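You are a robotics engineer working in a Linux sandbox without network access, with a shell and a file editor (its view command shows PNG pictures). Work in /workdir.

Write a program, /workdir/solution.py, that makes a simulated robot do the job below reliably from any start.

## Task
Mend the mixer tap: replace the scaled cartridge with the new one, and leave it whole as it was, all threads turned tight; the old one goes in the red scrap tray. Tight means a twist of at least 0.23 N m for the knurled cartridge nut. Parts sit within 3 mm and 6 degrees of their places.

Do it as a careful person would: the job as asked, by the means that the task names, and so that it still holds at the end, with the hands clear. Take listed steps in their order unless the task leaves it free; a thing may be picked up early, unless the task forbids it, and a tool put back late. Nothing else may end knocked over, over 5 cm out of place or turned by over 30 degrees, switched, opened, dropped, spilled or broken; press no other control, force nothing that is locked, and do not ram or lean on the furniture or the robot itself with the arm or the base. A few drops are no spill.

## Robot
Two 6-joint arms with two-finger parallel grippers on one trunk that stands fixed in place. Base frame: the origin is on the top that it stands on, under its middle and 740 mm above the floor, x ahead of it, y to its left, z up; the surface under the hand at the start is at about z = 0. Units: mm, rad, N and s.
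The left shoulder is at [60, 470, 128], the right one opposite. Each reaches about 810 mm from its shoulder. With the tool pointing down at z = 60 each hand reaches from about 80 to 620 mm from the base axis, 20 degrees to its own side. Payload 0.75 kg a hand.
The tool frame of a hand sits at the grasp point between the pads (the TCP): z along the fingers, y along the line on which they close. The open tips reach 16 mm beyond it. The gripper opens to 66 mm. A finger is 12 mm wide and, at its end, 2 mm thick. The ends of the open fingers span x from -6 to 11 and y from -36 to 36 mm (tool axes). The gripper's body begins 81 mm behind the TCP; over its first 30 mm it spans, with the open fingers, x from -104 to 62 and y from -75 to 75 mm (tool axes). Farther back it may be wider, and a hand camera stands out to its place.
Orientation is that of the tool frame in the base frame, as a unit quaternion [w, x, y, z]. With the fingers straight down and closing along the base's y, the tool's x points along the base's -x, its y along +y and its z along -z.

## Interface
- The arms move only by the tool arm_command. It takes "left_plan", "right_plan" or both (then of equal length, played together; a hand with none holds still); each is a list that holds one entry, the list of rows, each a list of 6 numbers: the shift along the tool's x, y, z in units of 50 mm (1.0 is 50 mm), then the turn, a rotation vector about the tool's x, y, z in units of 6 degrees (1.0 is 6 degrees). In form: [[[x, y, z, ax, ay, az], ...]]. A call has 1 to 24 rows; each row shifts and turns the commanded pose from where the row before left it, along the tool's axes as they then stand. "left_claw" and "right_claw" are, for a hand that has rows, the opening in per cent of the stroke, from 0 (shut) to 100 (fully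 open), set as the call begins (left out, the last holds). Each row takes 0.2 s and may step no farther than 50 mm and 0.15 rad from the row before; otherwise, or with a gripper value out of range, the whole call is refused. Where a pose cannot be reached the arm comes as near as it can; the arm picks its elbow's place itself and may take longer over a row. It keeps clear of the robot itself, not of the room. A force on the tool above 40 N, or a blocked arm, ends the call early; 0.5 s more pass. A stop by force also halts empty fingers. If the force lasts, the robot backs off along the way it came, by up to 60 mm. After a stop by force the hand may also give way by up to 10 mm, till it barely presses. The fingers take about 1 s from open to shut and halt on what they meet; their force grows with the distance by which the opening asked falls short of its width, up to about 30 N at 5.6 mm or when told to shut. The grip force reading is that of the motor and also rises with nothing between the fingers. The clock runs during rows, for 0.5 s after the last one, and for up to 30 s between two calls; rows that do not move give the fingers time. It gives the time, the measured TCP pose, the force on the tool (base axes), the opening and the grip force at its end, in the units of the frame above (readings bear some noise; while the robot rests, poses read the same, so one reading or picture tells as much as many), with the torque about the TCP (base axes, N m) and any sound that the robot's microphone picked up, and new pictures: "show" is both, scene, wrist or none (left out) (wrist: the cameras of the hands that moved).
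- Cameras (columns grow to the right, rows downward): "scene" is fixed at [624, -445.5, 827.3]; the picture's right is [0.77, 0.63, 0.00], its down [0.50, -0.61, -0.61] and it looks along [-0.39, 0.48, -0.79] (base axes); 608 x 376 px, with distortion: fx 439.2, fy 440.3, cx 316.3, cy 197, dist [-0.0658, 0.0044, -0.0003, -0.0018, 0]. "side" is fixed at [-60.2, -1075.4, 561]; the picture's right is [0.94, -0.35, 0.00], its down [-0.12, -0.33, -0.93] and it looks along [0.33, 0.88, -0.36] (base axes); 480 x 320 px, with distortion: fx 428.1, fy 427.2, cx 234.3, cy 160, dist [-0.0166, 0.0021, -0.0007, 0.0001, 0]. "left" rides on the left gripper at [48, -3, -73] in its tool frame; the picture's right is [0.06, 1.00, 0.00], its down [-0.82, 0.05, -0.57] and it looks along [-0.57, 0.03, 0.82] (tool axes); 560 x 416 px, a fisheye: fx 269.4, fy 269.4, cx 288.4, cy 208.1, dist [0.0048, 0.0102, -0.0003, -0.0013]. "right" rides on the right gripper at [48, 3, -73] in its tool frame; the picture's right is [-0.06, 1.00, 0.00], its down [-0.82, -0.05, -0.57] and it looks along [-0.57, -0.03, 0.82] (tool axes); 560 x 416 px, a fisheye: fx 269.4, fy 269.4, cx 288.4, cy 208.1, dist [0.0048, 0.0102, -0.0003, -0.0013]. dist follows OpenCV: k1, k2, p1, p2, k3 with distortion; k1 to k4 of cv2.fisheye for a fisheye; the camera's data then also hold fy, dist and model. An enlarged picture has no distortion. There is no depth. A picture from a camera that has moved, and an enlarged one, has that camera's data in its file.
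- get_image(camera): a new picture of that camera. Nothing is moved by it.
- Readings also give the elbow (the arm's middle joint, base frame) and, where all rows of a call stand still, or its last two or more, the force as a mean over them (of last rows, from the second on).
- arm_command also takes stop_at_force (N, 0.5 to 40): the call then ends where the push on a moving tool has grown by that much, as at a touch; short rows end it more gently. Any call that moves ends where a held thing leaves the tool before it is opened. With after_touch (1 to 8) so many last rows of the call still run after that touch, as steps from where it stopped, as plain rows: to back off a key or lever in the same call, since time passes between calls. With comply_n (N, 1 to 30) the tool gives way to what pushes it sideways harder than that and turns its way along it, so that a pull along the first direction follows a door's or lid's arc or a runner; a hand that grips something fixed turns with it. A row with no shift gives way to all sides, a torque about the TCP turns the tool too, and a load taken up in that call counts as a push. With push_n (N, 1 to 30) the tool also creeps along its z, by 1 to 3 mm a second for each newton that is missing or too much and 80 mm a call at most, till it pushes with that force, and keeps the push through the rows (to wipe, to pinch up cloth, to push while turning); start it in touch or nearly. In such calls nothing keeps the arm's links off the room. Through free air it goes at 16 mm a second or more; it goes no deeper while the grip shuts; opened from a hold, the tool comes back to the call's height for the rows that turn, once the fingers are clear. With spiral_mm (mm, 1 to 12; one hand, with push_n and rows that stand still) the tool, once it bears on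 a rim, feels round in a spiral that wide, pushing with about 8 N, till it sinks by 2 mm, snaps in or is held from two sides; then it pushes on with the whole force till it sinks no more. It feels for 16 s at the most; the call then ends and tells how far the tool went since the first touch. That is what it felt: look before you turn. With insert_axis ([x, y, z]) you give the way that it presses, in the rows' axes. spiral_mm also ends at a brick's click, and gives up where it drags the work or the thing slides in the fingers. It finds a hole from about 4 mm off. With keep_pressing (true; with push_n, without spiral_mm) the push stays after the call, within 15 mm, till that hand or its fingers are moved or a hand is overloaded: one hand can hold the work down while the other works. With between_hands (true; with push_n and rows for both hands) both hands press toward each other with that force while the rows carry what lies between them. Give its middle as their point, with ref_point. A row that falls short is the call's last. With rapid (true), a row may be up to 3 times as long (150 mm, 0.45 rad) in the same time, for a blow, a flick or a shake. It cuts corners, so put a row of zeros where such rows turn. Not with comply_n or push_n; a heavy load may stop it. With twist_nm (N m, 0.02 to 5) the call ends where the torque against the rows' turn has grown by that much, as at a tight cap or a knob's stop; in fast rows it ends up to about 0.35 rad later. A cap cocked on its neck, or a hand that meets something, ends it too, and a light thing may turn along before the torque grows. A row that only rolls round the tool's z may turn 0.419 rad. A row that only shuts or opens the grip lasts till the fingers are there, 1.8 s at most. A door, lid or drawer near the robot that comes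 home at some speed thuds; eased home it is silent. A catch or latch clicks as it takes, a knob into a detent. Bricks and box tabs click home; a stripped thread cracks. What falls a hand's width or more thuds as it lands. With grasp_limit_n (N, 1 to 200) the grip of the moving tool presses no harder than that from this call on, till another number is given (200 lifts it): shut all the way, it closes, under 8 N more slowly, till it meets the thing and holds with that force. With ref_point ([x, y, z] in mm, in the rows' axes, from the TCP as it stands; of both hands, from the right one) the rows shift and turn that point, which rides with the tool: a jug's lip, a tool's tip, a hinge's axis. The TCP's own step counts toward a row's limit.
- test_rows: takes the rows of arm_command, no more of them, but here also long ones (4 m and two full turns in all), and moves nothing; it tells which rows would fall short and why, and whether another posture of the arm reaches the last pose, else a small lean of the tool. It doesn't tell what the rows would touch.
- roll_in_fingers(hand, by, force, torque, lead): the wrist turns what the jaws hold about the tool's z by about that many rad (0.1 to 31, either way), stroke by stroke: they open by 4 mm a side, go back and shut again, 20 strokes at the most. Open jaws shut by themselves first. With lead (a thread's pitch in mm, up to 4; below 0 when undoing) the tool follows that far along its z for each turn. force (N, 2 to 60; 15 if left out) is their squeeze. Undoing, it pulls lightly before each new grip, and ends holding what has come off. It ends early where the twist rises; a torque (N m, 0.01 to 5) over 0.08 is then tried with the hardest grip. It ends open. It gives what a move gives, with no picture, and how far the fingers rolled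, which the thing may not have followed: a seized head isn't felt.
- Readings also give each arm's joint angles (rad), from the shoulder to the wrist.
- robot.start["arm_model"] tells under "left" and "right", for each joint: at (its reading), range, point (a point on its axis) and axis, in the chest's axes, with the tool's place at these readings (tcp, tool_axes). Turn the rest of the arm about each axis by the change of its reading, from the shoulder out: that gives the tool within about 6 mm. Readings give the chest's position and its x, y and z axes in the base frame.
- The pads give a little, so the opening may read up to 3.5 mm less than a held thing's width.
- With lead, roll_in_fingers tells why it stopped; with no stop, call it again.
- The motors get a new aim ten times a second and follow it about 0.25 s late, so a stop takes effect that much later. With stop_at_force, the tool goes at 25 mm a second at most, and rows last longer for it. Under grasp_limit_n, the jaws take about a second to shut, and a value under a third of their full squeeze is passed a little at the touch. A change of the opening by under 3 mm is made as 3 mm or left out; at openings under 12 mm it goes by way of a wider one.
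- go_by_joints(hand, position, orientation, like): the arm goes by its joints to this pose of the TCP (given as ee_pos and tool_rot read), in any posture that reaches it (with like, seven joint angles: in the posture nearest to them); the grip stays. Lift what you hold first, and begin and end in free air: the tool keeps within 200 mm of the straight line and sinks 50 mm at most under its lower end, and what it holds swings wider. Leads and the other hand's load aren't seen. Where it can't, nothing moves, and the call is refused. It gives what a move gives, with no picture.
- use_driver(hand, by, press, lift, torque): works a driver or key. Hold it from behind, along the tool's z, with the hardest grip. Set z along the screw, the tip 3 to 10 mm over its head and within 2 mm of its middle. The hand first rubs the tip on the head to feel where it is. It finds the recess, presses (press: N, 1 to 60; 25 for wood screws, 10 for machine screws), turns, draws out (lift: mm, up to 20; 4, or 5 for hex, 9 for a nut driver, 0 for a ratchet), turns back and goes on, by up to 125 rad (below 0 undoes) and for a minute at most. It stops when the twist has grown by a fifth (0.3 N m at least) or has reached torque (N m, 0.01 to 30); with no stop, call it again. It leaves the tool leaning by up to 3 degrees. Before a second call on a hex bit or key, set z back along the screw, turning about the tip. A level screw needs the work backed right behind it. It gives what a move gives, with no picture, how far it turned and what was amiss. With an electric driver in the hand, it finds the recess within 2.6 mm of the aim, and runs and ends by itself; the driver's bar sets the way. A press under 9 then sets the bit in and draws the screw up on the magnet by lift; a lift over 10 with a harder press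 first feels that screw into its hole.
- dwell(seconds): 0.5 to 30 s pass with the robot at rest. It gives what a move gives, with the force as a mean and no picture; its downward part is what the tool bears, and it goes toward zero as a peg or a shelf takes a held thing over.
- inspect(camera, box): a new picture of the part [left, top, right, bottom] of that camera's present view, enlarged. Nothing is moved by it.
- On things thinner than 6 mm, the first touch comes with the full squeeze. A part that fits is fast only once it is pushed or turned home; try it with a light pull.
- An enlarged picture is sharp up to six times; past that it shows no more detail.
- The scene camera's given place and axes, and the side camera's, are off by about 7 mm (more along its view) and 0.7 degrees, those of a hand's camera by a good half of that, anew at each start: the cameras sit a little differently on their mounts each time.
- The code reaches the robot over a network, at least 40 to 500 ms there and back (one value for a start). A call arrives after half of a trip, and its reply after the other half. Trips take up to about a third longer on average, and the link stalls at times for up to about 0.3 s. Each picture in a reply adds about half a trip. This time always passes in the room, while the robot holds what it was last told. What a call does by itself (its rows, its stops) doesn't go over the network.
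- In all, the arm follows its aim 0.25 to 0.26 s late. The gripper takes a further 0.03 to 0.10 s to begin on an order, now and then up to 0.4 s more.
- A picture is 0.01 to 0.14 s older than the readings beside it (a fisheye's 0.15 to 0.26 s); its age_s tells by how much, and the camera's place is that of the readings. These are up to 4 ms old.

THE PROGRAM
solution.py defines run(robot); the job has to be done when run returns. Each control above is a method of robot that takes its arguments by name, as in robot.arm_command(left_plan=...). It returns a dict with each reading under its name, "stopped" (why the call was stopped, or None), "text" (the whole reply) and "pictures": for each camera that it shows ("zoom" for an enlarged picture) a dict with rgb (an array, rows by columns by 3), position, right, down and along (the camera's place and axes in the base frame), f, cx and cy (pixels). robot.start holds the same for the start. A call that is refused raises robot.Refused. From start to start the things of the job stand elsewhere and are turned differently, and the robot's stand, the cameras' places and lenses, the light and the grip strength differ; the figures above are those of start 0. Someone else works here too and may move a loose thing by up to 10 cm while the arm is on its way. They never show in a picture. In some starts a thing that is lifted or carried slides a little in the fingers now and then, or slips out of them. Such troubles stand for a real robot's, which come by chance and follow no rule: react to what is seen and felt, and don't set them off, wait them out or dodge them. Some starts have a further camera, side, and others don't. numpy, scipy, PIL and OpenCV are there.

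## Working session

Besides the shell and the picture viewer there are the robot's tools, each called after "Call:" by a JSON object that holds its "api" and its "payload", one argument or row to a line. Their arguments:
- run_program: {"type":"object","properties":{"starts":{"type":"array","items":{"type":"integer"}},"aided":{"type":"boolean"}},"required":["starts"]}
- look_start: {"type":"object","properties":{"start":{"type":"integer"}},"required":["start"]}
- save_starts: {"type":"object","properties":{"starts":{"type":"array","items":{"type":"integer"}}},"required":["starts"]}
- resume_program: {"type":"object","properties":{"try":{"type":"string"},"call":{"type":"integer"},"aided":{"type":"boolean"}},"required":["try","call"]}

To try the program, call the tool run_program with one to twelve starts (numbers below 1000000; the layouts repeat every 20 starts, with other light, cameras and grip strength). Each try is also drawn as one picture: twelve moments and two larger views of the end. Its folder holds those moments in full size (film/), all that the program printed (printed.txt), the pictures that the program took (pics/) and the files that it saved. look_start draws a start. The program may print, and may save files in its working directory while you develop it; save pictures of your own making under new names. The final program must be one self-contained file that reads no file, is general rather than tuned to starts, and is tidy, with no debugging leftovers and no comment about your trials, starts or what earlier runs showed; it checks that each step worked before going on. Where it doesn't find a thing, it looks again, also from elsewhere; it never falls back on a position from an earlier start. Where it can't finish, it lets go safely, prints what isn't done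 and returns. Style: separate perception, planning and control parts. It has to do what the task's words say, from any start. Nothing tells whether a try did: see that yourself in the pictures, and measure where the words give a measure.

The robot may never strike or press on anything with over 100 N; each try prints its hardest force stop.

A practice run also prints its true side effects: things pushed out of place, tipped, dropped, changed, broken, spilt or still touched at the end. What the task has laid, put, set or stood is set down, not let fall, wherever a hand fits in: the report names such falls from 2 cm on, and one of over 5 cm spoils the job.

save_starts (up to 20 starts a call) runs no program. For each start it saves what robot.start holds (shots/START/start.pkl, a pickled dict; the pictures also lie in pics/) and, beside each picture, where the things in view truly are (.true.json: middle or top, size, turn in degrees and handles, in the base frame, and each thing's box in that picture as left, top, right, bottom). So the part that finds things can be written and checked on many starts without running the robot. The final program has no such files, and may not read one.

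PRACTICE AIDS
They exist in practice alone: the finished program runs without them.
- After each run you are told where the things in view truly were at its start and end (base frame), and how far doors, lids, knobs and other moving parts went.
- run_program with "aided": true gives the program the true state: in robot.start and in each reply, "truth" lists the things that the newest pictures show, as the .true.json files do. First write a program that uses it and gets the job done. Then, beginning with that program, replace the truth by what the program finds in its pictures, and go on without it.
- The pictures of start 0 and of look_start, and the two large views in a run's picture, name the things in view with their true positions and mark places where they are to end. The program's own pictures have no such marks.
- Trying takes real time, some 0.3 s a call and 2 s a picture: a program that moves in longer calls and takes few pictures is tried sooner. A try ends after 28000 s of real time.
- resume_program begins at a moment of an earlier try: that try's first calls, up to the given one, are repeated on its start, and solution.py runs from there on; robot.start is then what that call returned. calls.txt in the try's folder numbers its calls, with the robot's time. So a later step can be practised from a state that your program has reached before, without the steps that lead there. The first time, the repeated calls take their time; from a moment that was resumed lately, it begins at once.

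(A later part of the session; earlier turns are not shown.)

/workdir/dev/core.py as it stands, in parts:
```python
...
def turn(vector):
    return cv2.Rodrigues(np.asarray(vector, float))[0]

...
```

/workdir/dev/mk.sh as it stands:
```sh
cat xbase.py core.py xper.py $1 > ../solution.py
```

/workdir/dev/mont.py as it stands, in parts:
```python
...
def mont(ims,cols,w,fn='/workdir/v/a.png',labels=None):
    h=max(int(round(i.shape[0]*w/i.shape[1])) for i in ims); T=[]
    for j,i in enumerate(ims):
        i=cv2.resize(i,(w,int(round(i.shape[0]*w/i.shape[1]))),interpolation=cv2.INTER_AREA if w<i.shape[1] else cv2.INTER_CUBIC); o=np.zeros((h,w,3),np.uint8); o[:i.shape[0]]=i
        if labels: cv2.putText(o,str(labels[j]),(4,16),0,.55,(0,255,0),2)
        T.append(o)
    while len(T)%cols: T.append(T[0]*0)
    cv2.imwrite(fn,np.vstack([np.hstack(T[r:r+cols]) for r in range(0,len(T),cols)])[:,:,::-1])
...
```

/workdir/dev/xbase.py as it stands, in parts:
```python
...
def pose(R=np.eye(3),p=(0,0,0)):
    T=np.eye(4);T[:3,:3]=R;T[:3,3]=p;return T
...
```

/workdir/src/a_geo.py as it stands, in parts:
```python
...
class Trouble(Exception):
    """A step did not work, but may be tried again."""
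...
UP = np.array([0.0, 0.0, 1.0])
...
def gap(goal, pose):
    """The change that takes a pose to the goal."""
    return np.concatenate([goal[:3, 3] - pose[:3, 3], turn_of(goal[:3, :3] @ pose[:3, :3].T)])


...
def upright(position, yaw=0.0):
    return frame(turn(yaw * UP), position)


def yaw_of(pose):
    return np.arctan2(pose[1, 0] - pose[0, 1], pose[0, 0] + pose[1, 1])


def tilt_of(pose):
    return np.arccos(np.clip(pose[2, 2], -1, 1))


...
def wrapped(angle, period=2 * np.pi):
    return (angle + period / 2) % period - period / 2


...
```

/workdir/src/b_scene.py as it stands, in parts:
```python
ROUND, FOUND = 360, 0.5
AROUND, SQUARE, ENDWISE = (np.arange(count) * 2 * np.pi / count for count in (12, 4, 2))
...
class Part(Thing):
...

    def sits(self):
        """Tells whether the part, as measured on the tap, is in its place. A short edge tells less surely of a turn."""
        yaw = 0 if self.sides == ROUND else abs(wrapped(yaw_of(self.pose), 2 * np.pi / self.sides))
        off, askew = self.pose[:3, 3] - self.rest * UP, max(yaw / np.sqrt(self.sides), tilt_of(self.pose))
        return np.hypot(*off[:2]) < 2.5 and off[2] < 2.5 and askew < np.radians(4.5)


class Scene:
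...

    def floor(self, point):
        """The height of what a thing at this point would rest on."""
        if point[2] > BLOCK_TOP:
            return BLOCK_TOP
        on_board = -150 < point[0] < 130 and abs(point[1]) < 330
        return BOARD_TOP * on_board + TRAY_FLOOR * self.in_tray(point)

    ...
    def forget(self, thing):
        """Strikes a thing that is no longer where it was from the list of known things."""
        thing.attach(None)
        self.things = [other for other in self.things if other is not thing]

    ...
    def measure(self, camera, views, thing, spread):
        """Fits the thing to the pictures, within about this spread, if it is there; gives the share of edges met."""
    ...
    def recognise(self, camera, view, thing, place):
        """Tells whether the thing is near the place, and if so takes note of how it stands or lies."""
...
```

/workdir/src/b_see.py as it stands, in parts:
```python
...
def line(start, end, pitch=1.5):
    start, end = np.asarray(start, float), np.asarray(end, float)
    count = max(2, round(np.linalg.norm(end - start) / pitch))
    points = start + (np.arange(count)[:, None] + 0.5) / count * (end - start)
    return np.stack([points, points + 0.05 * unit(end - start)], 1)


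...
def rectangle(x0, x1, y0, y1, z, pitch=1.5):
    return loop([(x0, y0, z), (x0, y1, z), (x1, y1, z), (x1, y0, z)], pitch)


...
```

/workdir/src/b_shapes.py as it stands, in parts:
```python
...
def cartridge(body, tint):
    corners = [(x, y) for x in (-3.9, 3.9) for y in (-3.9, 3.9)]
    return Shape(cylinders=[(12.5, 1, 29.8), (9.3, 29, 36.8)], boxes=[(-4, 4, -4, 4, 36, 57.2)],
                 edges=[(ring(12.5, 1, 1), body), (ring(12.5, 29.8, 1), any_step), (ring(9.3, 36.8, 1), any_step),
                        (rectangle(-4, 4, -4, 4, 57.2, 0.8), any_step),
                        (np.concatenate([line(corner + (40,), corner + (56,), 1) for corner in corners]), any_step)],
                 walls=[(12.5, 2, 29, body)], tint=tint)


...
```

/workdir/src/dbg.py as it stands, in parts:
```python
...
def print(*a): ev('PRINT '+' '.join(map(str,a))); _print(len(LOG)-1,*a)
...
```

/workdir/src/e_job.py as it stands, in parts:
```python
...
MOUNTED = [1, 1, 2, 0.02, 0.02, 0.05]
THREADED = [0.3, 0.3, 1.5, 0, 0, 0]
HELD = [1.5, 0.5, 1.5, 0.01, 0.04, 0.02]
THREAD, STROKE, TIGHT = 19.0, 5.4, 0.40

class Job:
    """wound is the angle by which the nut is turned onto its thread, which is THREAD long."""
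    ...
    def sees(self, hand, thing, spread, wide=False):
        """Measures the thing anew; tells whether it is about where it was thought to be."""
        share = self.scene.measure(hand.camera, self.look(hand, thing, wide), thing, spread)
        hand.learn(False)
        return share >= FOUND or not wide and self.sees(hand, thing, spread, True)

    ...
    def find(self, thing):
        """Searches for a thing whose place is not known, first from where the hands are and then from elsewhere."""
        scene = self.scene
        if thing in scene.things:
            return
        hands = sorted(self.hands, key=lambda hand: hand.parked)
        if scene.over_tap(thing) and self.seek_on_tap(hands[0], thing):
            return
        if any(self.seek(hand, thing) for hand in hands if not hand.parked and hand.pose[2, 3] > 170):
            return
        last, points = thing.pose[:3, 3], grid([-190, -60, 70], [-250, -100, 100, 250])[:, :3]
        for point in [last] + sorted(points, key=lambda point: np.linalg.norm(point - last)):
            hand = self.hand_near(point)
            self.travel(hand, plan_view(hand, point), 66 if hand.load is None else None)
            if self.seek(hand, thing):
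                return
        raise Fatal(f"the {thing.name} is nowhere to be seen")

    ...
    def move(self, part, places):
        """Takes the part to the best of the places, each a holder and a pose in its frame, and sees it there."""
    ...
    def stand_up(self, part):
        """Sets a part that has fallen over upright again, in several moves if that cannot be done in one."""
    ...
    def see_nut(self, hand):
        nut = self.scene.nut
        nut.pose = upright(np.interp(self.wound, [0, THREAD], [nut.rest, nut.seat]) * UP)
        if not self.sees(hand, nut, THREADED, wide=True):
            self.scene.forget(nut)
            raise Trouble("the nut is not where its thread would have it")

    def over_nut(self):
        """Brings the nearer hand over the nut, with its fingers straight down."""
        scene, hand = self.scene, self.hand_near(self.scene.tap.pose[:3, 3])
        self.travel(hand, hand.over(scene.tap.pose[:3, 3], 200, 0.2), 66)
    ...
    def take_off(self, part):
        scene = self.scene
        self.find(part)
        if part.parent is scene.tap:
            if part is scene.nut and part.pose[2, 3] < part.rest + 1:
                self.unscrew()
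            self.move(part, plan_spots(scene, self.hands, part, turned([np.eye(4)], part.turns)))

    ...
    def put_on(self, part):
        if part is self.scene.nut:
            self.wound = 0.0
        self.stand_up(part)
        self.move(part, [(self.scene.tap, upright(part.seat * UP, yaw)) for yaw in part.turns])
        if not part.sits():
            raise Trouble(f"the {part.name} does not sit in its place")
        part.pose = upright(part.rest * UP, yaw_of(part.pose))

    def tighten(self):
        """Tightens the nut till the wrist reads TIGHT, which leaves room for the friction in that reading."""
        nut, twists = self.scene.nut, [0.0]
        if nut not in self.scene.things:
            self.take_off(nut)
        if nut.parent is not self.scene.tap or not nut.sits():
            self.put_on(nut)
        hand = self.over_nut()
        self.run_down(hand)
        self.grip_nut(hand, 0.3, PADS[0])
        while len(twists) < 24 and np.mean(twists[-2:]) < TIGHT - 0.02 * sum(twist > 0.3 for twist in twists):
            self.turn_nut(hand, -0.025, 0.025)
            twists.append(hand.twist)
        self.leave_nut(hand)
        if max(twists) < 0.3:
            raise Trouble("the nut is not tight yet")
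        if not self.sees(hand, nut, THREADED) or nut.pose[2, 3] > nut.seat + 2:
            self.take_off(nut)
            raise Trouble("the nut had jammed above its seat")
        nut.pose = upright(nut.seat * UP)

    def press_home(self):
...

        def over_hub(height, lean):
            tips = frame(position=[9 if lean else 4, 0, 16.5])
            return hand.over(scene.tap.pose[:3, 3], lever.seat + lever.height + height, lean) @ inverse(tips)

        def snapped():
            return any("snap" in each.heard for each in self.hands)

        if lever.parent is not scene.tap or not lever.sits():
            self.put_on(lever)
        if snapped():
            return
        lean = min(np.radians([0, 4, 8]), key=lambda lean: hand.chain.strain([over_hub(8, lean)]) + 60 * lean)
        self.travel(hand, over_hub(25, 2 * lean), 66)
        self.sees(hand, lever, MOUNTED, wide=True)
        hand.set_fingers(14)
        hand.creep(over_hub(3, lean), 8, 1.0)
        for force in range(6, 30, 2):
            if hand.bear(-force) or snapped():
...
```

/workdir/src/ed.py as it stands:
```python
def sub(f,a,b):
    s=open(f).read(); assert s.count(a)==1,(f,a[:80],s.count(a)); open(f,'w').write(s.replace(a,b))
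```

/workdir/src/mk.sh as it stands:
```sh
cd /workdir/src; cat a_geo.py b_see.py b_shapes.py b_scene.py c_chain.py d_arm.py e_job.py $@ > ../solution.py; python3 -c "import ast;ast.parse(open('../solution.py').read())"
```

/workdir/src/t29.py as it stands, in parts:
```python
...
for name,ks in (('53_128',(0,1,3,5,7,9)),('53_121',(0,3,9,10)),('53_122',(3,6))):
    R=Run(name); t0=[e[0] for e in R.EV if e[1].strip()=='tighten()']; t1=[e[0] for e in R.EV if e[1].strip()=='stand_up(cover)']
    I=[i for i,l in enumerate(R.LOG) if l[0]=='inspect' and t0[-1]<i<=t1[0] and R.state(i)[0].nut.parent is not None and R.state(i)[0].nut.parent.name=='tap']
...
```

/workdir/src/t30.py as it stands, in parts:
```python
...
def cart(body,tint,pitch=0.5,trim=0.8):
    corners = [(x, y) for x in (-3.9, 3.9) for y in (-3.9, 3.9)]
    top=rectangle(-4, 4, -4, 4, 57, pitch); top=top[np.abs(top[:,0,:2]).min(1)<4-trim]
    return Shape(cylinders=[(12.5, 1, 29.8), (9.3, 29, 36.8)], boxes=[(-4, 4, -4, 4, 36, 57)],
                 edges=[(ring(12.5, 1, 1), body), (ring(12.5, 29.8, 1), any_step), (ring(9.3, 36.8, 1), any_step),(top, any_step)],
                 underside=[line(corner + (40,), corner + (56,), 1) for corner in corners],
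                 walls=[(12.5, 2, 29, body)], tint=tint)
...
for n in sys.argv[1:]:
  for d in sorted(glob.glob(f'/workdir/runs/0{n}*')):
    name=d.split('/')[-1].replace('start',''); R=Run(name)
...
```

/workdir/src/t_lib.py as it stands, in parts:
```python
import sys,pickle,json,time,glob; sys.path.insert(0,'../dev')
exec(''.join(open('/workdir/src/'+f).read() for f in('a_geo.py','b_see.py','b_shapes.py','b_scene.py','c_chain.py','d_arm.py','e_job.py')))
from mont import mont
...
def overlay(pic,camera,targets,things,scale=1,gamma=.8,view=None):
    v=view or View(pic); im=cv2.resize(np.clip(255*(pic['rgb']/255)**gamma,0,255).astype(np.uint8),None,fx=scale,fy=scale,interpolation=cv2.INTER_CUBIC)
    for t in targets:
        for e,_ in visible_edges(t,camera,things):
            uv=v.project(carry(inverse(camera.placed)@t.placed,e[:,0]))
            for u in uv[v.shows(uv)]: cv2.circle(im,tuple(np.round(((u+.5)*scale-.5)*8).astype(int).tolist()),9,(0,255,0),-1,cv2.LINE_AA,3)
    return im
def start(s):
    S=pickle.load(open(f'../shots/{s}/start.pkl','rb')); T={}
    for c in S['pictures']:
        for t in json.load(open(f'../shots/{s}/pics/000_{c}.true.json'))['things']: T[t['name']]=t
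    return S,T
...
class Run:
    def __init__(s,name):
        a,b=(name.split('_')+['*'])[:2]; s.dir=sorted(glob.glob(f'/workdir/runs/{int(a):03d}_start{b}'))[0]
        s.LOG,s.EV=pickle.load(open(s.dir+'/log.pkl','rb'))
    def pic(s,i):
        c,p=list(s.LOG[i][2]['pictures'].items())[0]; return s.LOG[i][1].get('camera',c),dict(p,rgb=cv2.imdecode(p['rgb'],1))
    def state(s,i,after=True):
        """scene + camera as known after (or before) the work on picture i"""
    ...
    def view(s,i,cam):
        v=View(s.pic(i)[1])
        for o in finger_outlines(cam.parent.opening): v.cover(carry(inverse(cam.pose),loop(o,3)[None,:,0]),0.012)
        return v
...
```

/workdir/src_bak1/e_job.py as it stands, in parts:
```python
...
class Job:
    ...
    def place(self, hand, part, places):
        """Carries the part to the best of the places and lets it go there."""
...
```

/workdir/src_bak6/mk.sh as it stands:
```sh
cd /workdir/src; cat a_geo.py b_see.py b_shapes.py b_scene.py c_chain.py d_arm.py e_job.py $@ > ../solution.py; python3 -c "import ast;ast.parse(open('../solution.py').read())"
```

```bash
cd /workdir/src; python3 - <<'E'
from ed import sub
sub('b_shapes.py','''                        (rectangle(-4, 4, -4, 4, 57.2, 0.8), any_step),
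                        (np.concatenate([line(corner + (40,), corner + (56,), 1) for corner in corners]), any_step)],
''','''                        (rectangle(-4, 4, -4, 4, 57, 0.5), any_step)],
                 underside=[line(corner + (40,), corner + (56,), 1) for corner in corners],
''')
sub('b_shapes.py','''boxes=[(-4, 4, -4, 4, 36, 57.2)],''','''boxes=[(-4, 4, -4, 4, 36, 57)],''')
sub('b_scene.py','''
    def sits(self):
        """Tells whether the part, as measured on the tap, is in its place. A short edge tells less surely of a turn."""
        yaw = 0 if self.sides == ROUND else abs(wrapped(yaw_of(self.pose), 2 * np.pi / self.sides))
        off, askew = self.pose[:3, 3] - self.rest * UP, max(yaw / np.sqrt(self.sides), tilt_of(self.pose))
        return np.hypot(*off[:2]) < 2.5 and off[2] < 2.5 and askew < np.radians(4.5)
''','')
sub('b_scene.py','''    def floor(self, point):
''','''    def sits(self, part):
        """Tells whether the part, as last measured, is in its place on the tap."""
        askew = max(abs(wrapped(yaw_of(part.pose), 2 * np.pi / part.sides)), tilt_of(part.pose))
        off = part.pose[:3, 3] - part.rest * UP
        return part.parent is self.tap and np.hypot(*off[:2]) < 2.5 and off[2] < 2.5 and askew < np.radians(4.5)

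    def floor(self, point):
''')
sub('e_job.py','''        if part is self.scene.nut:
            self.wound = 0.0
        self.stand_up(part)
        self.move(part, [(self.scene.tap, upright(part.seat * UP, yaw)) for yaw in part.turns])
        if not part.sits():
''','''        scene = self.scene
        if scene.sits(part):
            return
        if part is scene.nut:
            self.wound = 0.0
        self.stand_up(part)
        self.move(part, [(scene.tap, upright(part.seat * UP, yaw)) for yaw in part.turns])
        if not scene.sits(part):
''')
sub('e_job.py','''        nut, twists = self.scene.nut, [0.0]
        if nut not in self.scene.things:
            self.take_off(nut)
        if nut.parent is not self.scene.tap or not nut.sits():
            self.put_on(nut)
''','''        scene, nut, twists = self.scene, self.scene.nut, [0.0]
        if nut not in scene.things or not scene.sits(scene.new):
            self.take_off(nut)
        self.put_on(scene.new)
        self.put_on(nut)
''')
sub('e_job.py','''            self.take_off(nut)
            raise Trouble("the nut had jammed above its seat")
        nut.pose = upright(nut.seat * UP)
''','''            scene.forget(nut)
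            raise Trouble("the nut has jammed above its seat")
        nut.pose, self.wound = upright(nut.seat * UP), THREAD
        if self.sees(hand, scene.new, CLAMPED) and not scene.sits(scene.new):
            raise Trouble("the cartridge has turned under the nut")
''')
sub('e_job.py','''        if lever.parent is not scene.tap or not lever.sits():
            self.put_on(lever)
''','''        self.put_on(lever)
''')
sub('e_job.py','''THREADED = [0.3, 0.3, 1.5, 0, 0, 0]
''','''THREADED = [0.3, 0.3, 1.5, 0, 0, 0]
CLAMPED = [0.5, 0.5, 0, 0, 0, 0.3]
''')
E
grep -n "sits" *.py | grep -v "^t[0-9]"; cat > t28.py <<'E'
from t_lib import *
import os
V={'a':[0,0,0,0,0,.3],'b':[.3,.3,0,0,0,.3],'c':[.5,.5,0,0,0,.3],'d':[.8,.8,.3,0,0,.3]}
for n in sys.argv[1:]:
  for d in sorted(glob.glob(f'/workdir/runs/0{n}*')):
    name=d.split('/')[-1].replace('start',''); R=Run(name); out={k:[] for k in V}
    t0=[e[0] for e in R.EV if e[1].strip()=='tighten()']
    t1=[e[0] for e in R.EV if e[1].strip()=='stand_up(cover)']
    if not t0 or not t1: continue
    I=[i for i,l in enumerate(R.LOG) if l[0]=='inspect' and t0[-1]<i<=t1[0]][-2:]
    for i in I:
      for k in V:
        sc,cam=R.state(i); views=[R.view(i,cam)]
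        p=sc.new; sh=sc.measure(cam,views,p,np.array(V[k])); y=57.3*wrapped(yaw_of(p.pose),np.pi/2)
        out[k].append('%3.0f/%.2f/%.1f'%(y,sh,np.hypot(*p.pose[:2,3])))
    print(name,' | '.join(' '.join(out[k]) for k in V),flush=True)
E
python3 t28.py 53 52
```

```text
b_scene.py:13:    seat, entry and clear are the heights of its foot where it sits on the tap, where its close fit begins and where it
b_scene.py:71:    def sits(self, part):
b_shapes.py:59:    """Where the camera truly sits on its hand, from the fingers in its picture; None if they cannot be made out."""
e_job.py:74:        """Measures how the load sits in the fingers, also if it has slid or swung in them."""
e_job.py:365:        if scene.sits(part):
e_job.py:371:        if not scene.sits(part):
e_job.py:378:        if nut not in scene.things or not scene.sits(scene.new):
e_job.py:395:        if self.sees(hand, scene.new, CLAMPED) and not scene.sits(scene.new):Traceback (most recent call last):
  File "/workdir/src/t28.py", line 14, in <module>
    p=sc.new; sh=sc.measure(cam,views,p,np.array(V[k])); y=57.3*wrapped(yaw_of(p.pose),np.pi/2)
                 ~~~~~~~~~~^^^^^^^^^^^^^^^^^^^^^^^^^^^^
  File "<string>", line 591, in measure
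  File "<string>", line 359, in fit
    raise ValueError('need at least one array to stack')
ValueError: need at least one array to stack
```

```bash
cd /workdir/src; sed -i "s/'a':\[0,0,0,0,0,.3\],//" t28.py; python3 t28.py 53 52; cat t13.py t18.py | head -60
```

```text
053_115   4/0.84/0.1   5/0.92/0.1 |   4/0.84/0.1   5/0.92/0.1 |   4/0.83/0.1   5/0.92/0.0
053_121  -0/0.73/0.3  -0/0.94/0.4 |  -0/0.73/0.3  -0/0.94/0.4 |  -1/0.88/0.5  -1/0.94/0.3
053_122   0/0.83/0.3  -0/0.98/0.2 |  -0/0.79/0.3  -1/0.98/0.2 |  -0/0.95/0.2  -1/0.99/0.1
053_128 -12/0.63/0.3 -10/0.73/0.2 | -16/0.68/0.3 -15/0.73/0.2 | -15/0.68/0.2 -15/0.94/0.4
052_120   2/0.64/0.1   0/0.97/0.1 |   0/0.68/0.3   0/0.97/0.1 |   1/0.92/0.3   0/0.98/0.0
052_121  -1/0.94/0.3  -0/0.95/0.1 |  -0/0.94/0.3  -0/0.94/0.1 |  -0/0.95/0.3  -0/0.94/0.1
052_123   3/0.60/1.3   1/0.66/1.3 |   3/0.60/1.3   0/0.67/1.3 |   0/0.79/1.4   0/0.85/1.4
052_124   0/0.78/0.2  -0/0.86/0.3 |   0/0.79/0.2  -0/0.85/0.3 |  -0/0.83/0.4  -0/0.91/0.4
052_125  -2/0.73/0.3  -0/0.94/0.2 |  -2/0.71/0.4  -0/0.94/0.2 |  -3/0.85/0.4  -0/0.95/0.2
052_126  -0/0.86/0.2   0/0.94/0.1 |  -0/0.86/0.2   0/0.94/0.1 |  -0/0.86/0.1   0/0.94/0.1
052_127  -0/0.96/0.1   0/0.91/0.3 |   0/0.96/0.2   0/0.91/0.3 |  -0/0.96/0.2   1/0.87/0.6
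052_128   2/0.86/0.2   2/0.94/0.1 |   2/0.86/0.2   2/0.94/0.1 |   2/0.85/0.1   2/0.94/0.1
052_129  -1/0.70/0.1  -1/0.95/0.1 |  -1/0.71/0.1  -1/0.95/0.1 |  -1/0.72/0.1  -1/0.94/0.4
052_130   1/0.82/0.2   1/0.95/0.7 |   1/0.83/0.2   1/0.95/0.7 |   1/0.82/0.2   1/0.95/0.6
052_131   1/0.71/0.1   1/0.87/0.2 |   1/0.71/0.1   1/0.87/0.2 |   1/0.71/0.1   1/0.95/0.4
# offline regression test of the start-up perception on the saved starts: t13.py [noside] [quick]
from t_lib import *
from multiprocessing import Pool
exec(''.join(open(f).read() for f in('c_chain.py','d_arm.py','e_job.py')))
class Robot: pass
def one(s):
    if isinstance(s,str):
        S=dict(Run(s).LOG[0][2]); S['pictures']={c:dict(p,rgb=cv2.imdecode(p['rgb'],1)) for c,p in S['pictures'].items()}; tap=np.array({'35_83':[270,30,0],'35_79':[370,-20,0]}[s])
    else: S,T=start(s); tap=np.array(T['grey work board']['centre'])+[10,0,-11]
    if 'noside' in sys.argv: S['pictures'].pop('side',0)
    r=Robot(); r.start=S; j=Job(r); F=[]; la=j.locate_hands
    def err(H): return max(np.linalg.norm(gap(h.pose,frame(position=-tap)@rpose(S,h.side))[:3]) for h in H)
    def spy(*a): f=la(*a); F.append((round(f[0]),round(err(f[1])))); return f
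    j.locate_hands=spy; t=time.process_time()
    try: j.survey()
    except Exception as e: return s,None,F
    H=j.hands; b=inverse(H[0].base)
    return s,[np.hypot(*(b[:2,3]-tap[:2])),abs(57*yaw_of(b)),err(H),(j.hand_near(np.zeros(3)).side=='left')!=(tap[1]>0),time.process_time()-t],F
res=Pool(2).map(one,['35_83','35_79',37]+list(range(1000,1006)) if 'quick' in sys.argv else ['35_83','35_79']+list(range(40))+list(range(1000,1060)))
print('failed',[(s,F) for s,a,F in res if a is None]); ok=[r for r in res if r[1]]; A=np.array([a for _,a,_ in ok])
for k,n in enumerate('base yaw hand wronghand cpu'.split()): print(n,np.percentile(A[:,k],[50,90,100]),[ok[i][0] for i in np.argsort(-A[:,k])[:3]])
print('lowest best',sorted((max(F),s) for s,_,F in res if F and not isinstance(s,str))[:6]); print('best wrong',sorted([(f,str(s)) for s,_,F in res for f in F if f[1]>25])[-8:])
# re-runs the logged first measurements of parts with the present models: t18.py cover,lever [runs]
from t_lib import *
import re
from multiprocessing import Pool
src=open('e_job.py').read(); exec(src[src.index('STANDING ='):src.index('THREAD, STROKE')])
ATTR={'cover':'cover','lever':'lever','nut':'nut','new cartridge':'new','old cartridge':'old'}
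def run(d):
    R=Run(d.split('/')[-1].replace('start','')); out=[]; seen=set()
    for k,(i,t,_) in enumerate(R.EV):
        m=re.match(r' *measure ([a-z ]+) (\S+)',t)
        if not m or ATTR.get(m[1]) not in sys.argv[1].split(',') or R.LOG[i][0]!='inspect' or i in seen or not R.EV[k-1][1].strip().startswith('locate') or R.EV[k-1][0]!=i: continue
        seen.add(i); sc,cam=R.state(i,False); th=getattr(sc,ATTR[m[1]])
        if th not in sc.things: continue
        wide=R.LOG[i-1][0]=='get_image'; views=[R.view(j,cam) for j in range(i-wide,i+1)]; sc.locate(cam,views,3 if wide else 1.5)
        kind='tap' if th.parent is sc.tap else 'board' if th.parent is None else 'hand'
        sp={'tap':THREADED if th is sc.nut else MOUNTED,'board':STANDING,'hand':HELD if th.sides!=4 else HELD[:5]+[0]}[kind]
        s=sc.measure(cam,views,th,sp); g=gap(th.pose,(R.EV[k][2][th.name][0]))
        out.append((th.name,kind,float(m[2]),s,th.pose[2,3]-th.seat,np.hypot(*th.pose[:2,3]),57*tilt_of(th.pose),np.linalg.norm(g[:3]),57*np.linalg.norm(g[3:]),d[-11:].split('/')[-1].replace('start','').lstrip('0')+':%d'%i))
    return out
D=[d for r in (sys.argv[2:] or ['035']) for d in sorted(glob.glob(f'/workdir/runs/{r}_start*')) if not d.endswith('83')]
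res=sum(Pool(2).map(run,D),[])
for key in sorted({r[:2] for r in res}):
    v=[r for r in res if r[:2]==key]; a=np.array([r[2:9] for r in v]); P=lambda c,q:np.percentile(a[:,c],q)
    print(*key,len(v),'old',P(0,[0,10,50]),'new',P(1,[0,10,50]),('z %s xy %s tilt %s'%(P(2,[0,10,50,90,100]),P(3,[50,90,100]),P(4,[50,90,100])) if key[1]=='tap' else ''),'change',P(5,[50,100]),P(6,[50,100]),[r[9] for r in sorted(v,key=lambda r:r[3])[:3]])
```

```bash
cd /workdir/src; sed -i 's/^CLAMPED = .*/CLAMPED = [0.8, 0.8, 0.3, 0, 0, 0.3]/' e_job.py; head -3 t21.py t23.py; tail -4 t21.py t23.py | cut -c1-260
```

```text
==> t21.py <==
from t_lib import *
from multiprocessing import Pool
# planning for fallen parts at random poses

==> t23.py <==
from t_lib import *
from multiprocessing import Pool
# planning for a fallen lever at random posestail: option used in invalid context -- 4
```

```bash
cd /workdir/src; cat > t31.py <<'E'
# replays logged recognise calls for cartridges
from t_lib import *
import re,os
from multiprocessing import Pool
def run(d):
    R=Run(d.split('/')[-1].replace('start','')); out=[]
    for k,(i,t,S) in enumerate(R.EV):
        m=re.match(r' *recognise\(camera,(new|old) cartridge\) \[(.*)\] (\w+)',t)
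        if not m: continue
        sc,cam=R.state(i,False); th=getattr(sc,m[1]); place=np.array(m[2].split(),float); sh=[]
        me=sc.measure
        def spy(*a): sh.append(me(*a)); return sh[-1]
        sc.measure=spy
        ok=sc.recognise(cam,R.view(i,cam),th,place)
        old=max([float(e[1].split()[3]) for e in R.EV if e[0]==i and 'measure' in e[1] and 'cartridge' in e[1]]+[0])
        g=gap(th.pose,S[th.name][0]) if ok and m[3]=='True' else np.zeros(6)
        out.append('%s:%d %s %s/%s %.2f/%.2f d%.1f t%.0f second %.2f'%(d.split('/')[-1].replace('start',''),i,m[1],m[3][0],str(ok)[0],old,max(sh+[0]),np.linalg.norm(g[:3]),57*tilt_of(th.pose),max(sh[3:]+[0])))
    return out
D=[d for r in sys.argv[1:] for d in sorted(glob.glob(f'/workdir/runs/{r}_start*')) if os.path.exists(d+'/log.pkl')]
print('\n'.join(sum(Pool(2).map(run,D),[])))
E
time python3 t31.py 052 047 045 043 042 041 040
```

```text
052_120:6 new T/T 1.00/1.00 d0.1 t0 second 0.53
052_121:6 new T/T 0.99/1.00 d0.1 t0 second 0.35
052_122:6 new T/T 0.98/1.00 d0.1 t0 second 0.46
052_123:6 new T/T 0.94/0.96 d0.1 t0 second 0.34
052_124:6 new T/T 0.97/0.97 d0.1 t0 second 0.39
052_125:6 new T/T 0.92/0.95 d0.2 t0 second 0.36
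052_126:6 new T/T 1.00/1.00 d0.1 t0 second 0.48
052_127:6 new T/T 1.00/1.00 d0.2 t0 second 0.51
052_128:6 new T/T 0.98/0.99 d0.1 t0 second 0.56
052_129:6 new T/T 0.91/0.93 d0.2 t0 second 0.40
052_130:6 new T/T 0.98/0.98 d0.0 t0 second 0.45
052_131:6 new T/T 0.95/0.97 d0.1 t0 second 0.34
047_109:6 new T/T 1.00/1.00 d0.1 t0 second 0.42
047_110:6 new T/T 0.95/0.94 d0.0 t0 second 0.37
047_114:6 new T/T 0.91/0.96 d0.1 t0 second 0.36
045_43:10 new T/T 0.93/0.92 d0.0 t0 second 0.36
045_50:6 new T/T 0.98/0.97 d0.1 t0 second 0.43
045_50:223 old F/F 0.00/0.00 d0.0 t0 second 0.00
045_50:227 old F/F 0.45/0.00 d0.0 t0 second 0.00
045_50:231 old F/F 0.00/0.00 d0.0 t0 second 0.00
045_50:232 old F/F 0.02/0.22 d0.0 t0 second 0.00
045_50:233 old F/F 0.00/0.00 d0.0 t0 second 0.00
045_50:234 old F/F 0.00/0.00 d0.0 t0 second 0.00
045_50:238 old F/F 0.00/0.00 d0.0 t0 second 0.00
045_50:239 old F/F 0.39/0.00 d0.0 t0 second 0.00
045_50:240 old F/F 0.00/0.19 d0.0 t0 second 0.19
045_50:241 old F/F 0.00/0.00 d0.0 t0 second 0.00
045_50:248 old F/F 0.25/0.00 d0.0 t0 second 0.00
045_50:249 old F/F 0.38/0.40 d0.0 t0 second 0.40
045_50:250 old F/F 0.00/0.00 d0.0 t0 second 0.00
045_50:254 old F/F 0.00/0.00 d0.0 t0 second 0.00
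045_50:255 old F/F 0.37/0.46 d0.0 t0 second 0.28
045_50:262 old F/F 0.39/0.31 d0.0 t0 second 0.31
045_50:263 old F/F 0.36/0.30 d0.0 t0 second 0.00
045_50:264 old F/F 0.22/0.31 d0.0 t0 second 0.31
045_50:268 old F/F 0.28/0.27 d0.0 t0 second 0.27
045_50:269 old F/F 0.17/0.13 d0.0 t0 second 0.13
045_50:270 old F/F 0.00/0.00 d0.0 t0 second 0.00
045_50:271 old F/F 0.00/0.06 d0.0 t0 second 0.00
045_50:275 old F/F 0.28/0.13 d0.0 t0 second 0.13
045_50:276 old F/F 0.00/0.00 d0.0 t0 second 0.00
045_50:277 old F/F 0.16/0.13 d0.0 t0 second 0.13
045_50:283 old F/F 0.35/0.22 d0.0 t0 second 0.20
045_50:284 old F/F 0.36/0.21 d0.0 t0 second 0.21
045_50:285 old F/F 0.44/0.44 d0.0 t0 second 0.44
045_50:292 old F/F 0.31/0.24 d0.0 t0 second 0.18
045_50:293 old F/F 0.00/0.16 d0.0 t0 second 0.16
045_50:294 old F/F 0.19/0.21 d0.0 t0 second 0.21
045_50:295 old F/F 0.00/0.00 d0.0 t0 second 0.00
045_50:301 old F/F 0.13/0.10 d0.0 t0 second 0.10
045_50:305 old F/F 0.39/0.39 d0.0 t0 second 0.39
045_50:306 old F/F 0.21/0.15 d0.0 t0 second 0.11
045_50:310 old F/F 0.46/0.44 d0.0 t0 second 0.44
045_50:311 old F/F 0.30/0.43 d0.0 t0 second 0.43
045_52:6 new T/T 0.98/1.00 d0.1 t0 second 0.51
045_52:241 new T/T 0.84/0.86 d1.2 t90 second 0.86
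043_40:6 new T/T 0.99/0.99 d0.1 t0 second 0.44
043_40:212 old T/F 0.83/0.00 d0.0 t0 second 0.00
043_40:235 old F/T 0.55/0.60 d0.0 t0 second 0.00
043_40:236 old F/F 0.00/0.00 d0.0 t0 second 0.00
043_40:240 old F/F 0.48/0.00 d0.0 t0 second 0.00
043_40:241 old F/F 0.32/0.17 d0.0 t0 second 0.17
043_40:242 old F/F 0.46/0.00 d0.0 t0 second 0.00
043_40:249 old F/F 0.49/0.00 d0.0 t0 second 0.00
043_40:250 old F/F 0.47/0.51 d0.0 t0 second 0.00
043_40:251 old F/F 0.33/0.34 d0.0 t0 second 0.00
043_40:258 old F/F 0.50/0.00 d0.0 t0 second 0.00
043_40:259 old F/F 0.46/0.36 d0.0 t0 second 0.36
043_40:264 old F/F 0.28/0.20 d0.0 t0 second 0.20
043_40:265 old F/F 0.09/0.02 d0.0 t0 second 0.02
043_40:266 old F/F 0.22/0.27 d0.0 t0 second 0.27
043_40:272 old F/F 0.33/0.00 d0.0 t0 second 0.00
043_40:273 old F/F 0.39/0.32 d0.0 t0 second 0.32
043_40:274 old F/F 0.00/0.00 d0.0 t0 second 0.00
043_40:279 old F/F 0.25/0.02 d0.0 t0 second 0.02
043_40:280 old F/F 0.60/0.28 d0.0 t0 second 0.28
043_40:281 old F/F 0.23/0.17 d0.0 t0 second 0.17
043_40:287 old F/F 0.30/0.21 d0.0 t0 second 0.07
043_40:288 old F/T 0.17/0.75 d0.0 t0 second 0.37
043_40:292 old F/F 0.25/0.30 d0.0 t0 second 0.30
043_40:293 old F/F 0.33/0.00 d0.0 t0 second 0.00
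043_40:294 old F/F 0.24/0.17 d0.0 t0 second 0.11
043_40:299 old F/F 0.23/0.23 d0.0 t0 second 0.23
043_40:300 old F/F 0.43/0.41 d0.0 t0 second 0.00
043_40:306 old F/F 0.55/0.54 d0.0 t0 second 0.54
043_40:307 old F/F 0.29/0.05 d0.0 t0 second 0.01
043_40:308 old F/F 0.19/0.00 d0.0 t0 second 0.00
043_40:314 old F/F 0.48/0.50 d0.0 t0 second 0.00
043_40:315 old F/F 0.31/0.11 d0.0 t0 second 0.11
043_40:316 old F/F 0.16/0.19 d0.0 t0 second 0.19
043_40:320 old F/F 0.45/0.48 d0.0 t0 second 0.48
043_40:321 old F/F 0.22/0.38 d0.0 t0 second 0.23
043_40:322 old F/F 0.26/0.31 d0.0 t0 second 0.24
043_43:10 new T/T 0.93/0.92 d0.0 t0 second 0.36
043_50:6 new T/T 0.98/0.98 d0.2 t0 second 0.43
043_50:219 old T/F 0.64/0.00 d0.0 t0 second 0.00
043_50:232 old T/F 0.62/0.00 d0.0 t0 second 0.00
043_50:255 old F/F 0.06/0.00 d0.0 t0 second 0.00
043_50:259 old T/F 0.73/0.00 d0.0 t0 second 0.00
043_50:271 old F/F 0.21/0.32 d0.0 t0 second 0.32
043_50:275 old F/F 0.44/0.00 d0.0 t0 second 0.00
043_50:276 old F/F 0.35/0.31 d0.0 t0 second 0.03
043_50:277 old F/F 0.40/0.00 d0.0 t0 second 0.00
043_50:281 old F/F 0.54/0.00 d0.0 t0 second 0.00
043_50:282 old F/F 0.18/0.18 d0.0 t0 second 0.18
043_50:283 old F/F 0.43/0.00 d0.0 t0 second 0.00
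043_50:290 old T/T 0.86/0.85 d10.9 t90 second 0.85
043_52:6 new T/T 0.98/1.00 d0.1 t0 second 0.52
043_52:245 new T/T 0.64/0.66 d1.0 t90 second 0.66
043_52:249 new T/T 0.67/0.66 d0.3 t90 second 0.66
043_52:253 new T/T 0.66/0.66 d0.1 t90 second 0.66
043_52:257 new T/T 0.68/0.68 d0.4 t90 second 0.68
043_52:261 new T/T 0.68/0.68 d0.0 t90 second 0.68
real	2m33.078s
user	4m58.826s
sys	0m1.766s
```

```bash
cd /workdir/src; python3 - <<'E'
from t_lib import *
import re
R=Run('43_40'); ims=[]
for k,(i,t,S) in enumerate(R.EV):
    m=re.match(r' *recognise\(camera,(new|old) cartridge\) \[(.*)\] (\w+)',t)
    if not m or i not in (212,235,288): continue
    sc,cam=R.state(i,False); th=getattr(sc,m[1]); place=np.array(m[2].split(),float); v=R.view(i,cam)
    ok=sc.recognise(cam,v,th,place); print(i,ok,th.pose[:3,3]); ims.append(overlay(R.pic(i)[1],cam,[th]*ok,sc.things,1,view=R.view(i,cam)))
mont(ims,3,500)
E
```

```text
212 False [  0.   0. 101.]
235 True [-20.09 -39.04   9.  ]
288 True [  17.07 -209.8     9.  ]
```

View /workdir/v/a.png

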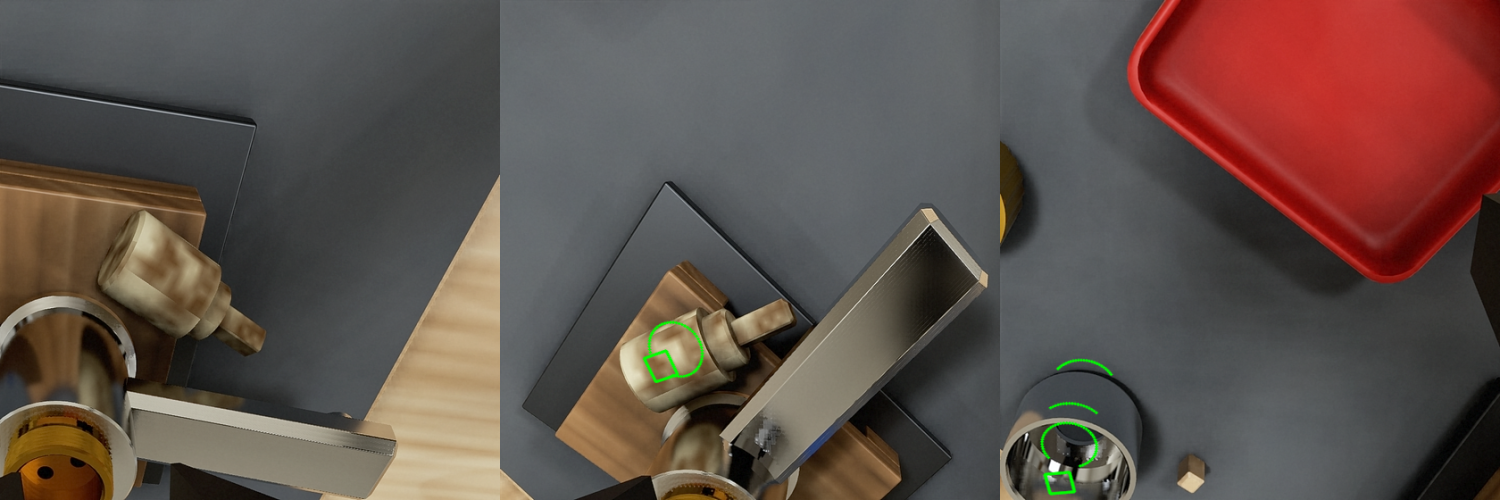

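```bash
cd /workdir/src; sed -i 's/rectangle(-4, 4, -4, 4, 57, 0.5)/rectangle(-4, 4, -4, 4, 57, 0.8)/' b_shapes.py; sed -i "s/^V=.*/V={'d':[.8,.8,.3,0,0,.3]}/" t28.py; python3 t28.py 53 52 | tr '\n' ';'; echo; python3 t31.py 043 | awk '$3!="F/F"'; sed -i "s/^V=.*/V=[{'new':NEW_CARTRIDGE,'old':OLD_CARTRIDGE}]/" t30.py; python3 t30.py 53 52 | cut -c1-140
```

```text
053_115   4/0.85/0.1   5/0.92/0.0;053_121  -1/0.88/0.5  -0/0.96/0.3;053_122  -0/0.88/0.1  -1/1.00/0.1;053_128 -12/0.69/0.3 -15/0.96/0.4;052_120   1/0.67/0.2   1/0.99/0.1;052_121  -0/0.91/0.3   0/0.95/0.1;052_123   0/0.79/1.4  -2/0.85/1.2;052_124   0/0.84/0.3   1/0.76/0.3;052_125  -3/0.87/0.4  -0/0.95/0.2;052_126   0/0.89/0.1   0/0.96/0.1;052_127  -0/0.96/0.2   3/0.84/0.5;052_128   2/0.85/0.1   2/0.96/0.1;052_129  -1/0.77/0.1  -1/0.98/0.4;052_130   1/0.84/0.2   0/0.99/0.6;052_131   1/0.76/0.1   4/0.85/0.1;
043_40:6 new T/T 0.99/1.00 d0.1 t0 second 0.51
043_40:212 old T/F 0.83/0.00 d0.0 t0 second 0.00
043_43:10 new T/T 0.93/0.92 d0.0 t0 second 0.33
043_50:6 new T/T 0.98/0.97 d0.1 t0 second 0.40
043_50:219 old T/F 0.64/0.00 d0.0 t0 second 0.00
043_50:232 old T/F 0.62/0.00 d0.0 t0 second 0.00
043_50:259 old T/F 0.73/0.00 d0.0 t0 second 0.00
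043_50:290 old T/T 0.86/0.86 d11.2 t90 second 0.86
043_52:6 new T/T 0.98/1.00 d0.1 t0 second 0.46
043_52:245 new T/T 0.64/0.66 d1.0 t90 second 0.66
043_52:249 new T/T 0.67/0.66 d1.1 t90 second 0.66
043_52:253 new T/T 0.66/0.66 d0.1 t90 second 0.66
043_52:257 new T/T 0.68/0.68 d0.4 t90 second 0.68
043_52:261 new T/T 0.68/0.68 d0.0 t90 second 0.68
('old', 'tap') 36
   share min 0.63 p10 0.74 med 0.82 | dxy mean 0.00 max 0.00 dz max 0.00 | yaw rms 2.4 max 7.3 tilt mean 0.65
('old', 'hand') 16
   share min 0.66 p10 0.81 med 0.86 | dxy mean 0.00 max 0.00 dz max 0.00 | yaw rms 29.4 max 30.5 tilt mean 0.72
('old', 'free') 16
   share min 0.85 p10 0.88 med 0.92 | dxy mean 0.00 max 0.00 dz max 0.00 | yaw rms 30.0 max 34.5 tilt mean 0.37
('new', 'free') 32
   share min 0.81 p10 0.88 med 0.93 | dxy mean 0.00 max 0.00 dz max 0.00 | yaw rms 27.8 max 44.3 tilt mean 0.00
('new', 'hand') 32
   share min 0.64 p10 0.75 med 0.82 | dxy mean 0.00 max 0.00 dz max 0.00 | yaw rms 0.3 max 0.8 tilt mean 1.25
('new', 'tap') 16
   share min 0.78 p10 0.81 med 0.89 | dxy mean 0.00 max 0.00 dz max 0.00 | yaw rms 1.0 max 1.9 tilt mean 0.38
```

```bash
cd /workdir/src; sed -i 's/rectangle(-4, 4, -4, 4, 57, 0.8)/rectangle(-4, 4, -4, 4, 57, 0.65)/' b_shapes.py; sed -i 's/askew < np.radians(4.5)/askew < np.radians(5)/' b_scene.py; python3 t28.py 53 52 | awk '{printf "%s %s; ",$1,$NF}'; echo; python3 t31.py 043 | awk '$3=="F/T"'; grep -n "57, 0" b_shapes.py
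```

```text
053_115 4/0.89/0.0; 053_121 -1/0.97/0.3; 053_122 -1/1.00/0.1; 053_128 -15/0.96/0.4; 052_120 1/0.98/0.1; 052_121 -0/0.94/0.1; 052_123 0/0.93/1.3; 052_124 1/0.72/0.3; 052_125 -0/0.96/0.2; 052_126 0/0.96/0.1; 052_127 2/0.83/0.5; 052_128 2/0.96/0.1; 052_129 -1/0.97/0.4; 052_130 1/0.99/0.6; 052_131 3/0.91/0.1; 
41:                        (rectangle(-4, 4, -4, 4, 57, 0.65), any_step)],
```

```bash
cd /workdir/src; cat > x11.py <<'E'

# practice harness: the new cartridge first goes in turned, and that is overlooked till the nut is tight
_put=Job.put_on; FIRST=[1]
def put(s,part):
    if part is s.scene.new and FIRST[0]:
        FIRST[0]=0; part.turns=SQUARE+np.radians(np.random.default_rng(int(abs(s.robot.start['left_ee_pos'][0])*100)).choice([-30,-14,9,20]))
        try: _put(s,part)
        except Trouble as t: print('INJECT',t,57.3*part.turns[0])
        part.turns=SQUARE; part.pose=upright(part.rest*UP); return
    return _put(s,part)
Job.put_on=put
E
sh mk.sh dbg.py x11.py
```

```text
(no output)
```

Call:
{"api": "run_program", "payload": {
  "starts": [128,124,126,131],
  "aided": true
}}

```text
start 128: the program ran to its end; ended at 1469 s after 797 calls; force stops 1, the hardest at 40 N; side effects: none; picture: runs/054_start128/film.png
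truly, at the start (base frame, mm): new cartridge middle [403.0, 228.0, 38.0], turned 4.0 degrees; cartridge cover middle [370.0, 30.0, 124.0], turned -90.0 degrees; mixer lever middle [341.0, 30.0, 156.0], turned -90.0 degrees; mixer scrap top [305.0, -175.0, 13.0], turned -90.0 degrees; basin mixer tap middle [342.0, 30.0, 63.0], turned -90.0 degrees; red scrap tray middle [305.0, -175.0, 20.0], turned -90.0 degrees; grey work board middle [360.0, 30.0, 11.0], turned -90.0 degrees; tap leaflet middle [646.0, 16.0, 133.0], turned -89.0 degrees
truly, at the end (base frame, mm): new cartridge middle [372.0, 32.0, 130.0], turned -2.0 degrees; cartridge cover middle [372.0, 32.0, 124.0], turned -93.0 degrees; mixer lever middle [343.0, 33.0, 156.0], turned -92.0 degrees; scaled cartridge middle [303.0, -175.0, 42.0], turned -120.0 degrees; mixer scrap top [304.0, -174.0, 13.0], turned -90.0 degrees; red scrap tray middle [304.0, -174.0, 20.0], turned -90.0 degrees; basin mixer tap middle [343.0, 32.0, 63.0], turned -91.0 degrees
274 INJECT the new cartridge does not sit in its place -14.001031259498511
394 Trouble: the cartridge has turned under the nut
558 Trouble: the nut is not where it was
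794 The tap is mended.
calls 798 pics 139 clock 1468.4 real 2243 cpu 77

start 124: the program ran to its end; ended at 1167 s after 795 calls; force stops 0; side effects: none; picture: runs/054_start124/film.png
truly, at the start (base frame, mm): new cartridge middle [268.0, 127.0, 38.0], turned -179.0 degrees; cartridge cover middle [270.0, -20.0, 124.0], turned -90.0 degrees; mixer lever middle [241.0, -20.0, 156.0], turned -90.0 degrees; mixer scrap top [205.0, -225.0, 13.0], turned -90.0 degrees; basin mixer tap middle [242.0, -20.0, 63.0], turned -90.0 degrees; red scrap tray middle [205.0, -225.0, 20.0], turned -90.0 degrees; grey work board middle [260.0, -20.0, 11.0], turned -90.0 degrees; tap leaflet middle [515.0, -146.0, 133.0], turned -91.0 degrees
truly, at the end (base frame, mm): new cartridge middle [270.0, -23.0, 130.0], turned 89.0 degrees; cartridge cover middle [270.0, -23.0, 124.0], turned -92.0 degrees; knurled cartridge nut middle [270.0, -23.0, 121.0], turned -54.0 degrees; mixer lever middle [241.0, -22.0, 156.0], turned -91.0 degrees; scaled cartridge middle [203.0, -225.0, 42.0], turned -120.0 degrees; mixer scrap top [204.0, -226.0, 13.0], turned -90.0 degrees; tap leaflet middle [515.0, -146.0, 133.0], turned -91.0 degrees; red scrap tray middle [204.0, -226.0, 20.0], turned -90.0 degrees
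268 INJECT the new cartridge does not sit in its place 20.001473227855016
391 Trouble: the cartridge has turned under the nut
792 The tap is mended.
calls 796 pics 133 clock 1167.3 real 1733 cpu 68

start 126: the program ran to its end; ended at 1120 s after 790 calls; force stops 1, the hardest at 40 N; side effects: none; picture: runs/054_start126/film.png
truly, at the start (base frame, mm): new cartridge middle [312.0, 222.0, 38.0], turned 139.0 degrees; cartridge cover middle [320.0, 30.0, 124.0], turned -90.0 degrees; mixer lever middle [291.0, 30.0, 156.0], turned -90.0 degrees; mixer scrap top [255.0, -175.0, 13.0], turned -90.0 degrees; basin mixer tap middle [292.0, 30.0, 63.0], turned -90.0 degrees; red scrap tray middle [255.0, -175.0, 20.0], turned -90.0 degrees; grey work board middle [310.0, 30.0, 11.0], turned -90.0 degrees; tap leaflet middle [587.0, -52.0, 133.0], turned -87.0 degrees
truly, at the end (base frame, mm): new cartridge middle [321.0, 33.0, 130.0], turned -179.0 degrees; cartridge cover middle [321.0, 32.0, 124.0], turned -89.0 degrees; mixer lever middle [292.0, 32.0, 156.0], turned -89.0 degrees; scaled cartridge middle [255.0, -173.0, 42.0], turned -120.0 degrees; mixer scrap top [255.0, -174.0, 13.0], turned -90.0 degrees; red scrap tray middle [255.0, -174.0, 20.0], turned -90.0 degrees
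269 INJECT the new cartridge does not sit in its place -14.001031259498511
390 Trouble: the cartridge has turned under the nut
787 The tap is mended.
calls 791 pics 133 clock 1119.8 real 1709 cpu 66

start 131: the program ran to its end; ended at 1516 s after 773 calls; force stops 0; side effects: none; picture: runs/054_start131/film.png
truly, at the start (base frame, mm): new cartridge middle [207.0, 204.0, 38.0], turned -143.0 degrees; cartridge cover middle [220.0, -20.0, 124.0], turned -90.0 degrees; mixer lever middle [191.0, -20.0, 156.0], turned -90.0 degrees; mixer scrap top [155.0, -225.0, 13.0], turned -90.0 degrees; basin mixer tap middle [192.0, -20.0, 63.0], turned -90.0 degrees; grey work board middle [210.0, -20.0, 11.0], turned -90.0 degrees; tap leaflet middle [487.0, -27.0, 133.0], turned -87.0 degrees; red scrap tray middle [155.0, -225.0, 20.0], turned -90.0 degrees
truly, at the end (base frame, mm): new cartridge middle [220.0, -21.0, 130.0], turned -91.0 degrees; cartridge cover middle [220.0, -21.0, 124.0], turned -91.0 degrees; mixer lever middle [191.0, -21.0, 156.0], turned -91.0 degrees; scaled cartridge middle [156.0, -227.0, 42.0], turned 30.0 degrees; mixer scrap top [155.0, -226.0, 13.0], turned -90.0 degrees; red scrap tray middle [155.0, -226.0, 20.0], turned -90.0 degrees; tap leaflet middle [487.0, -27.0, 133.0], turned -87.0 degrees
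267 INJECT the new cartridge does not sit in its place -30.00220984178252
391 Trouble: the cartridge has turned under the nut
770 The tap is mended.
calls 774 pics 133 clock 1515.8 real 2355 cpu 67
```

```bash
cd /workdir; cp -r src src_bak7; cd src; sh mk.sh dbg.py; df -h /workdir | tail -1; du -sh ../runs
```

```text
/dev/vda        252G  7.3G   74G   9% /
5.3G	../runs
```

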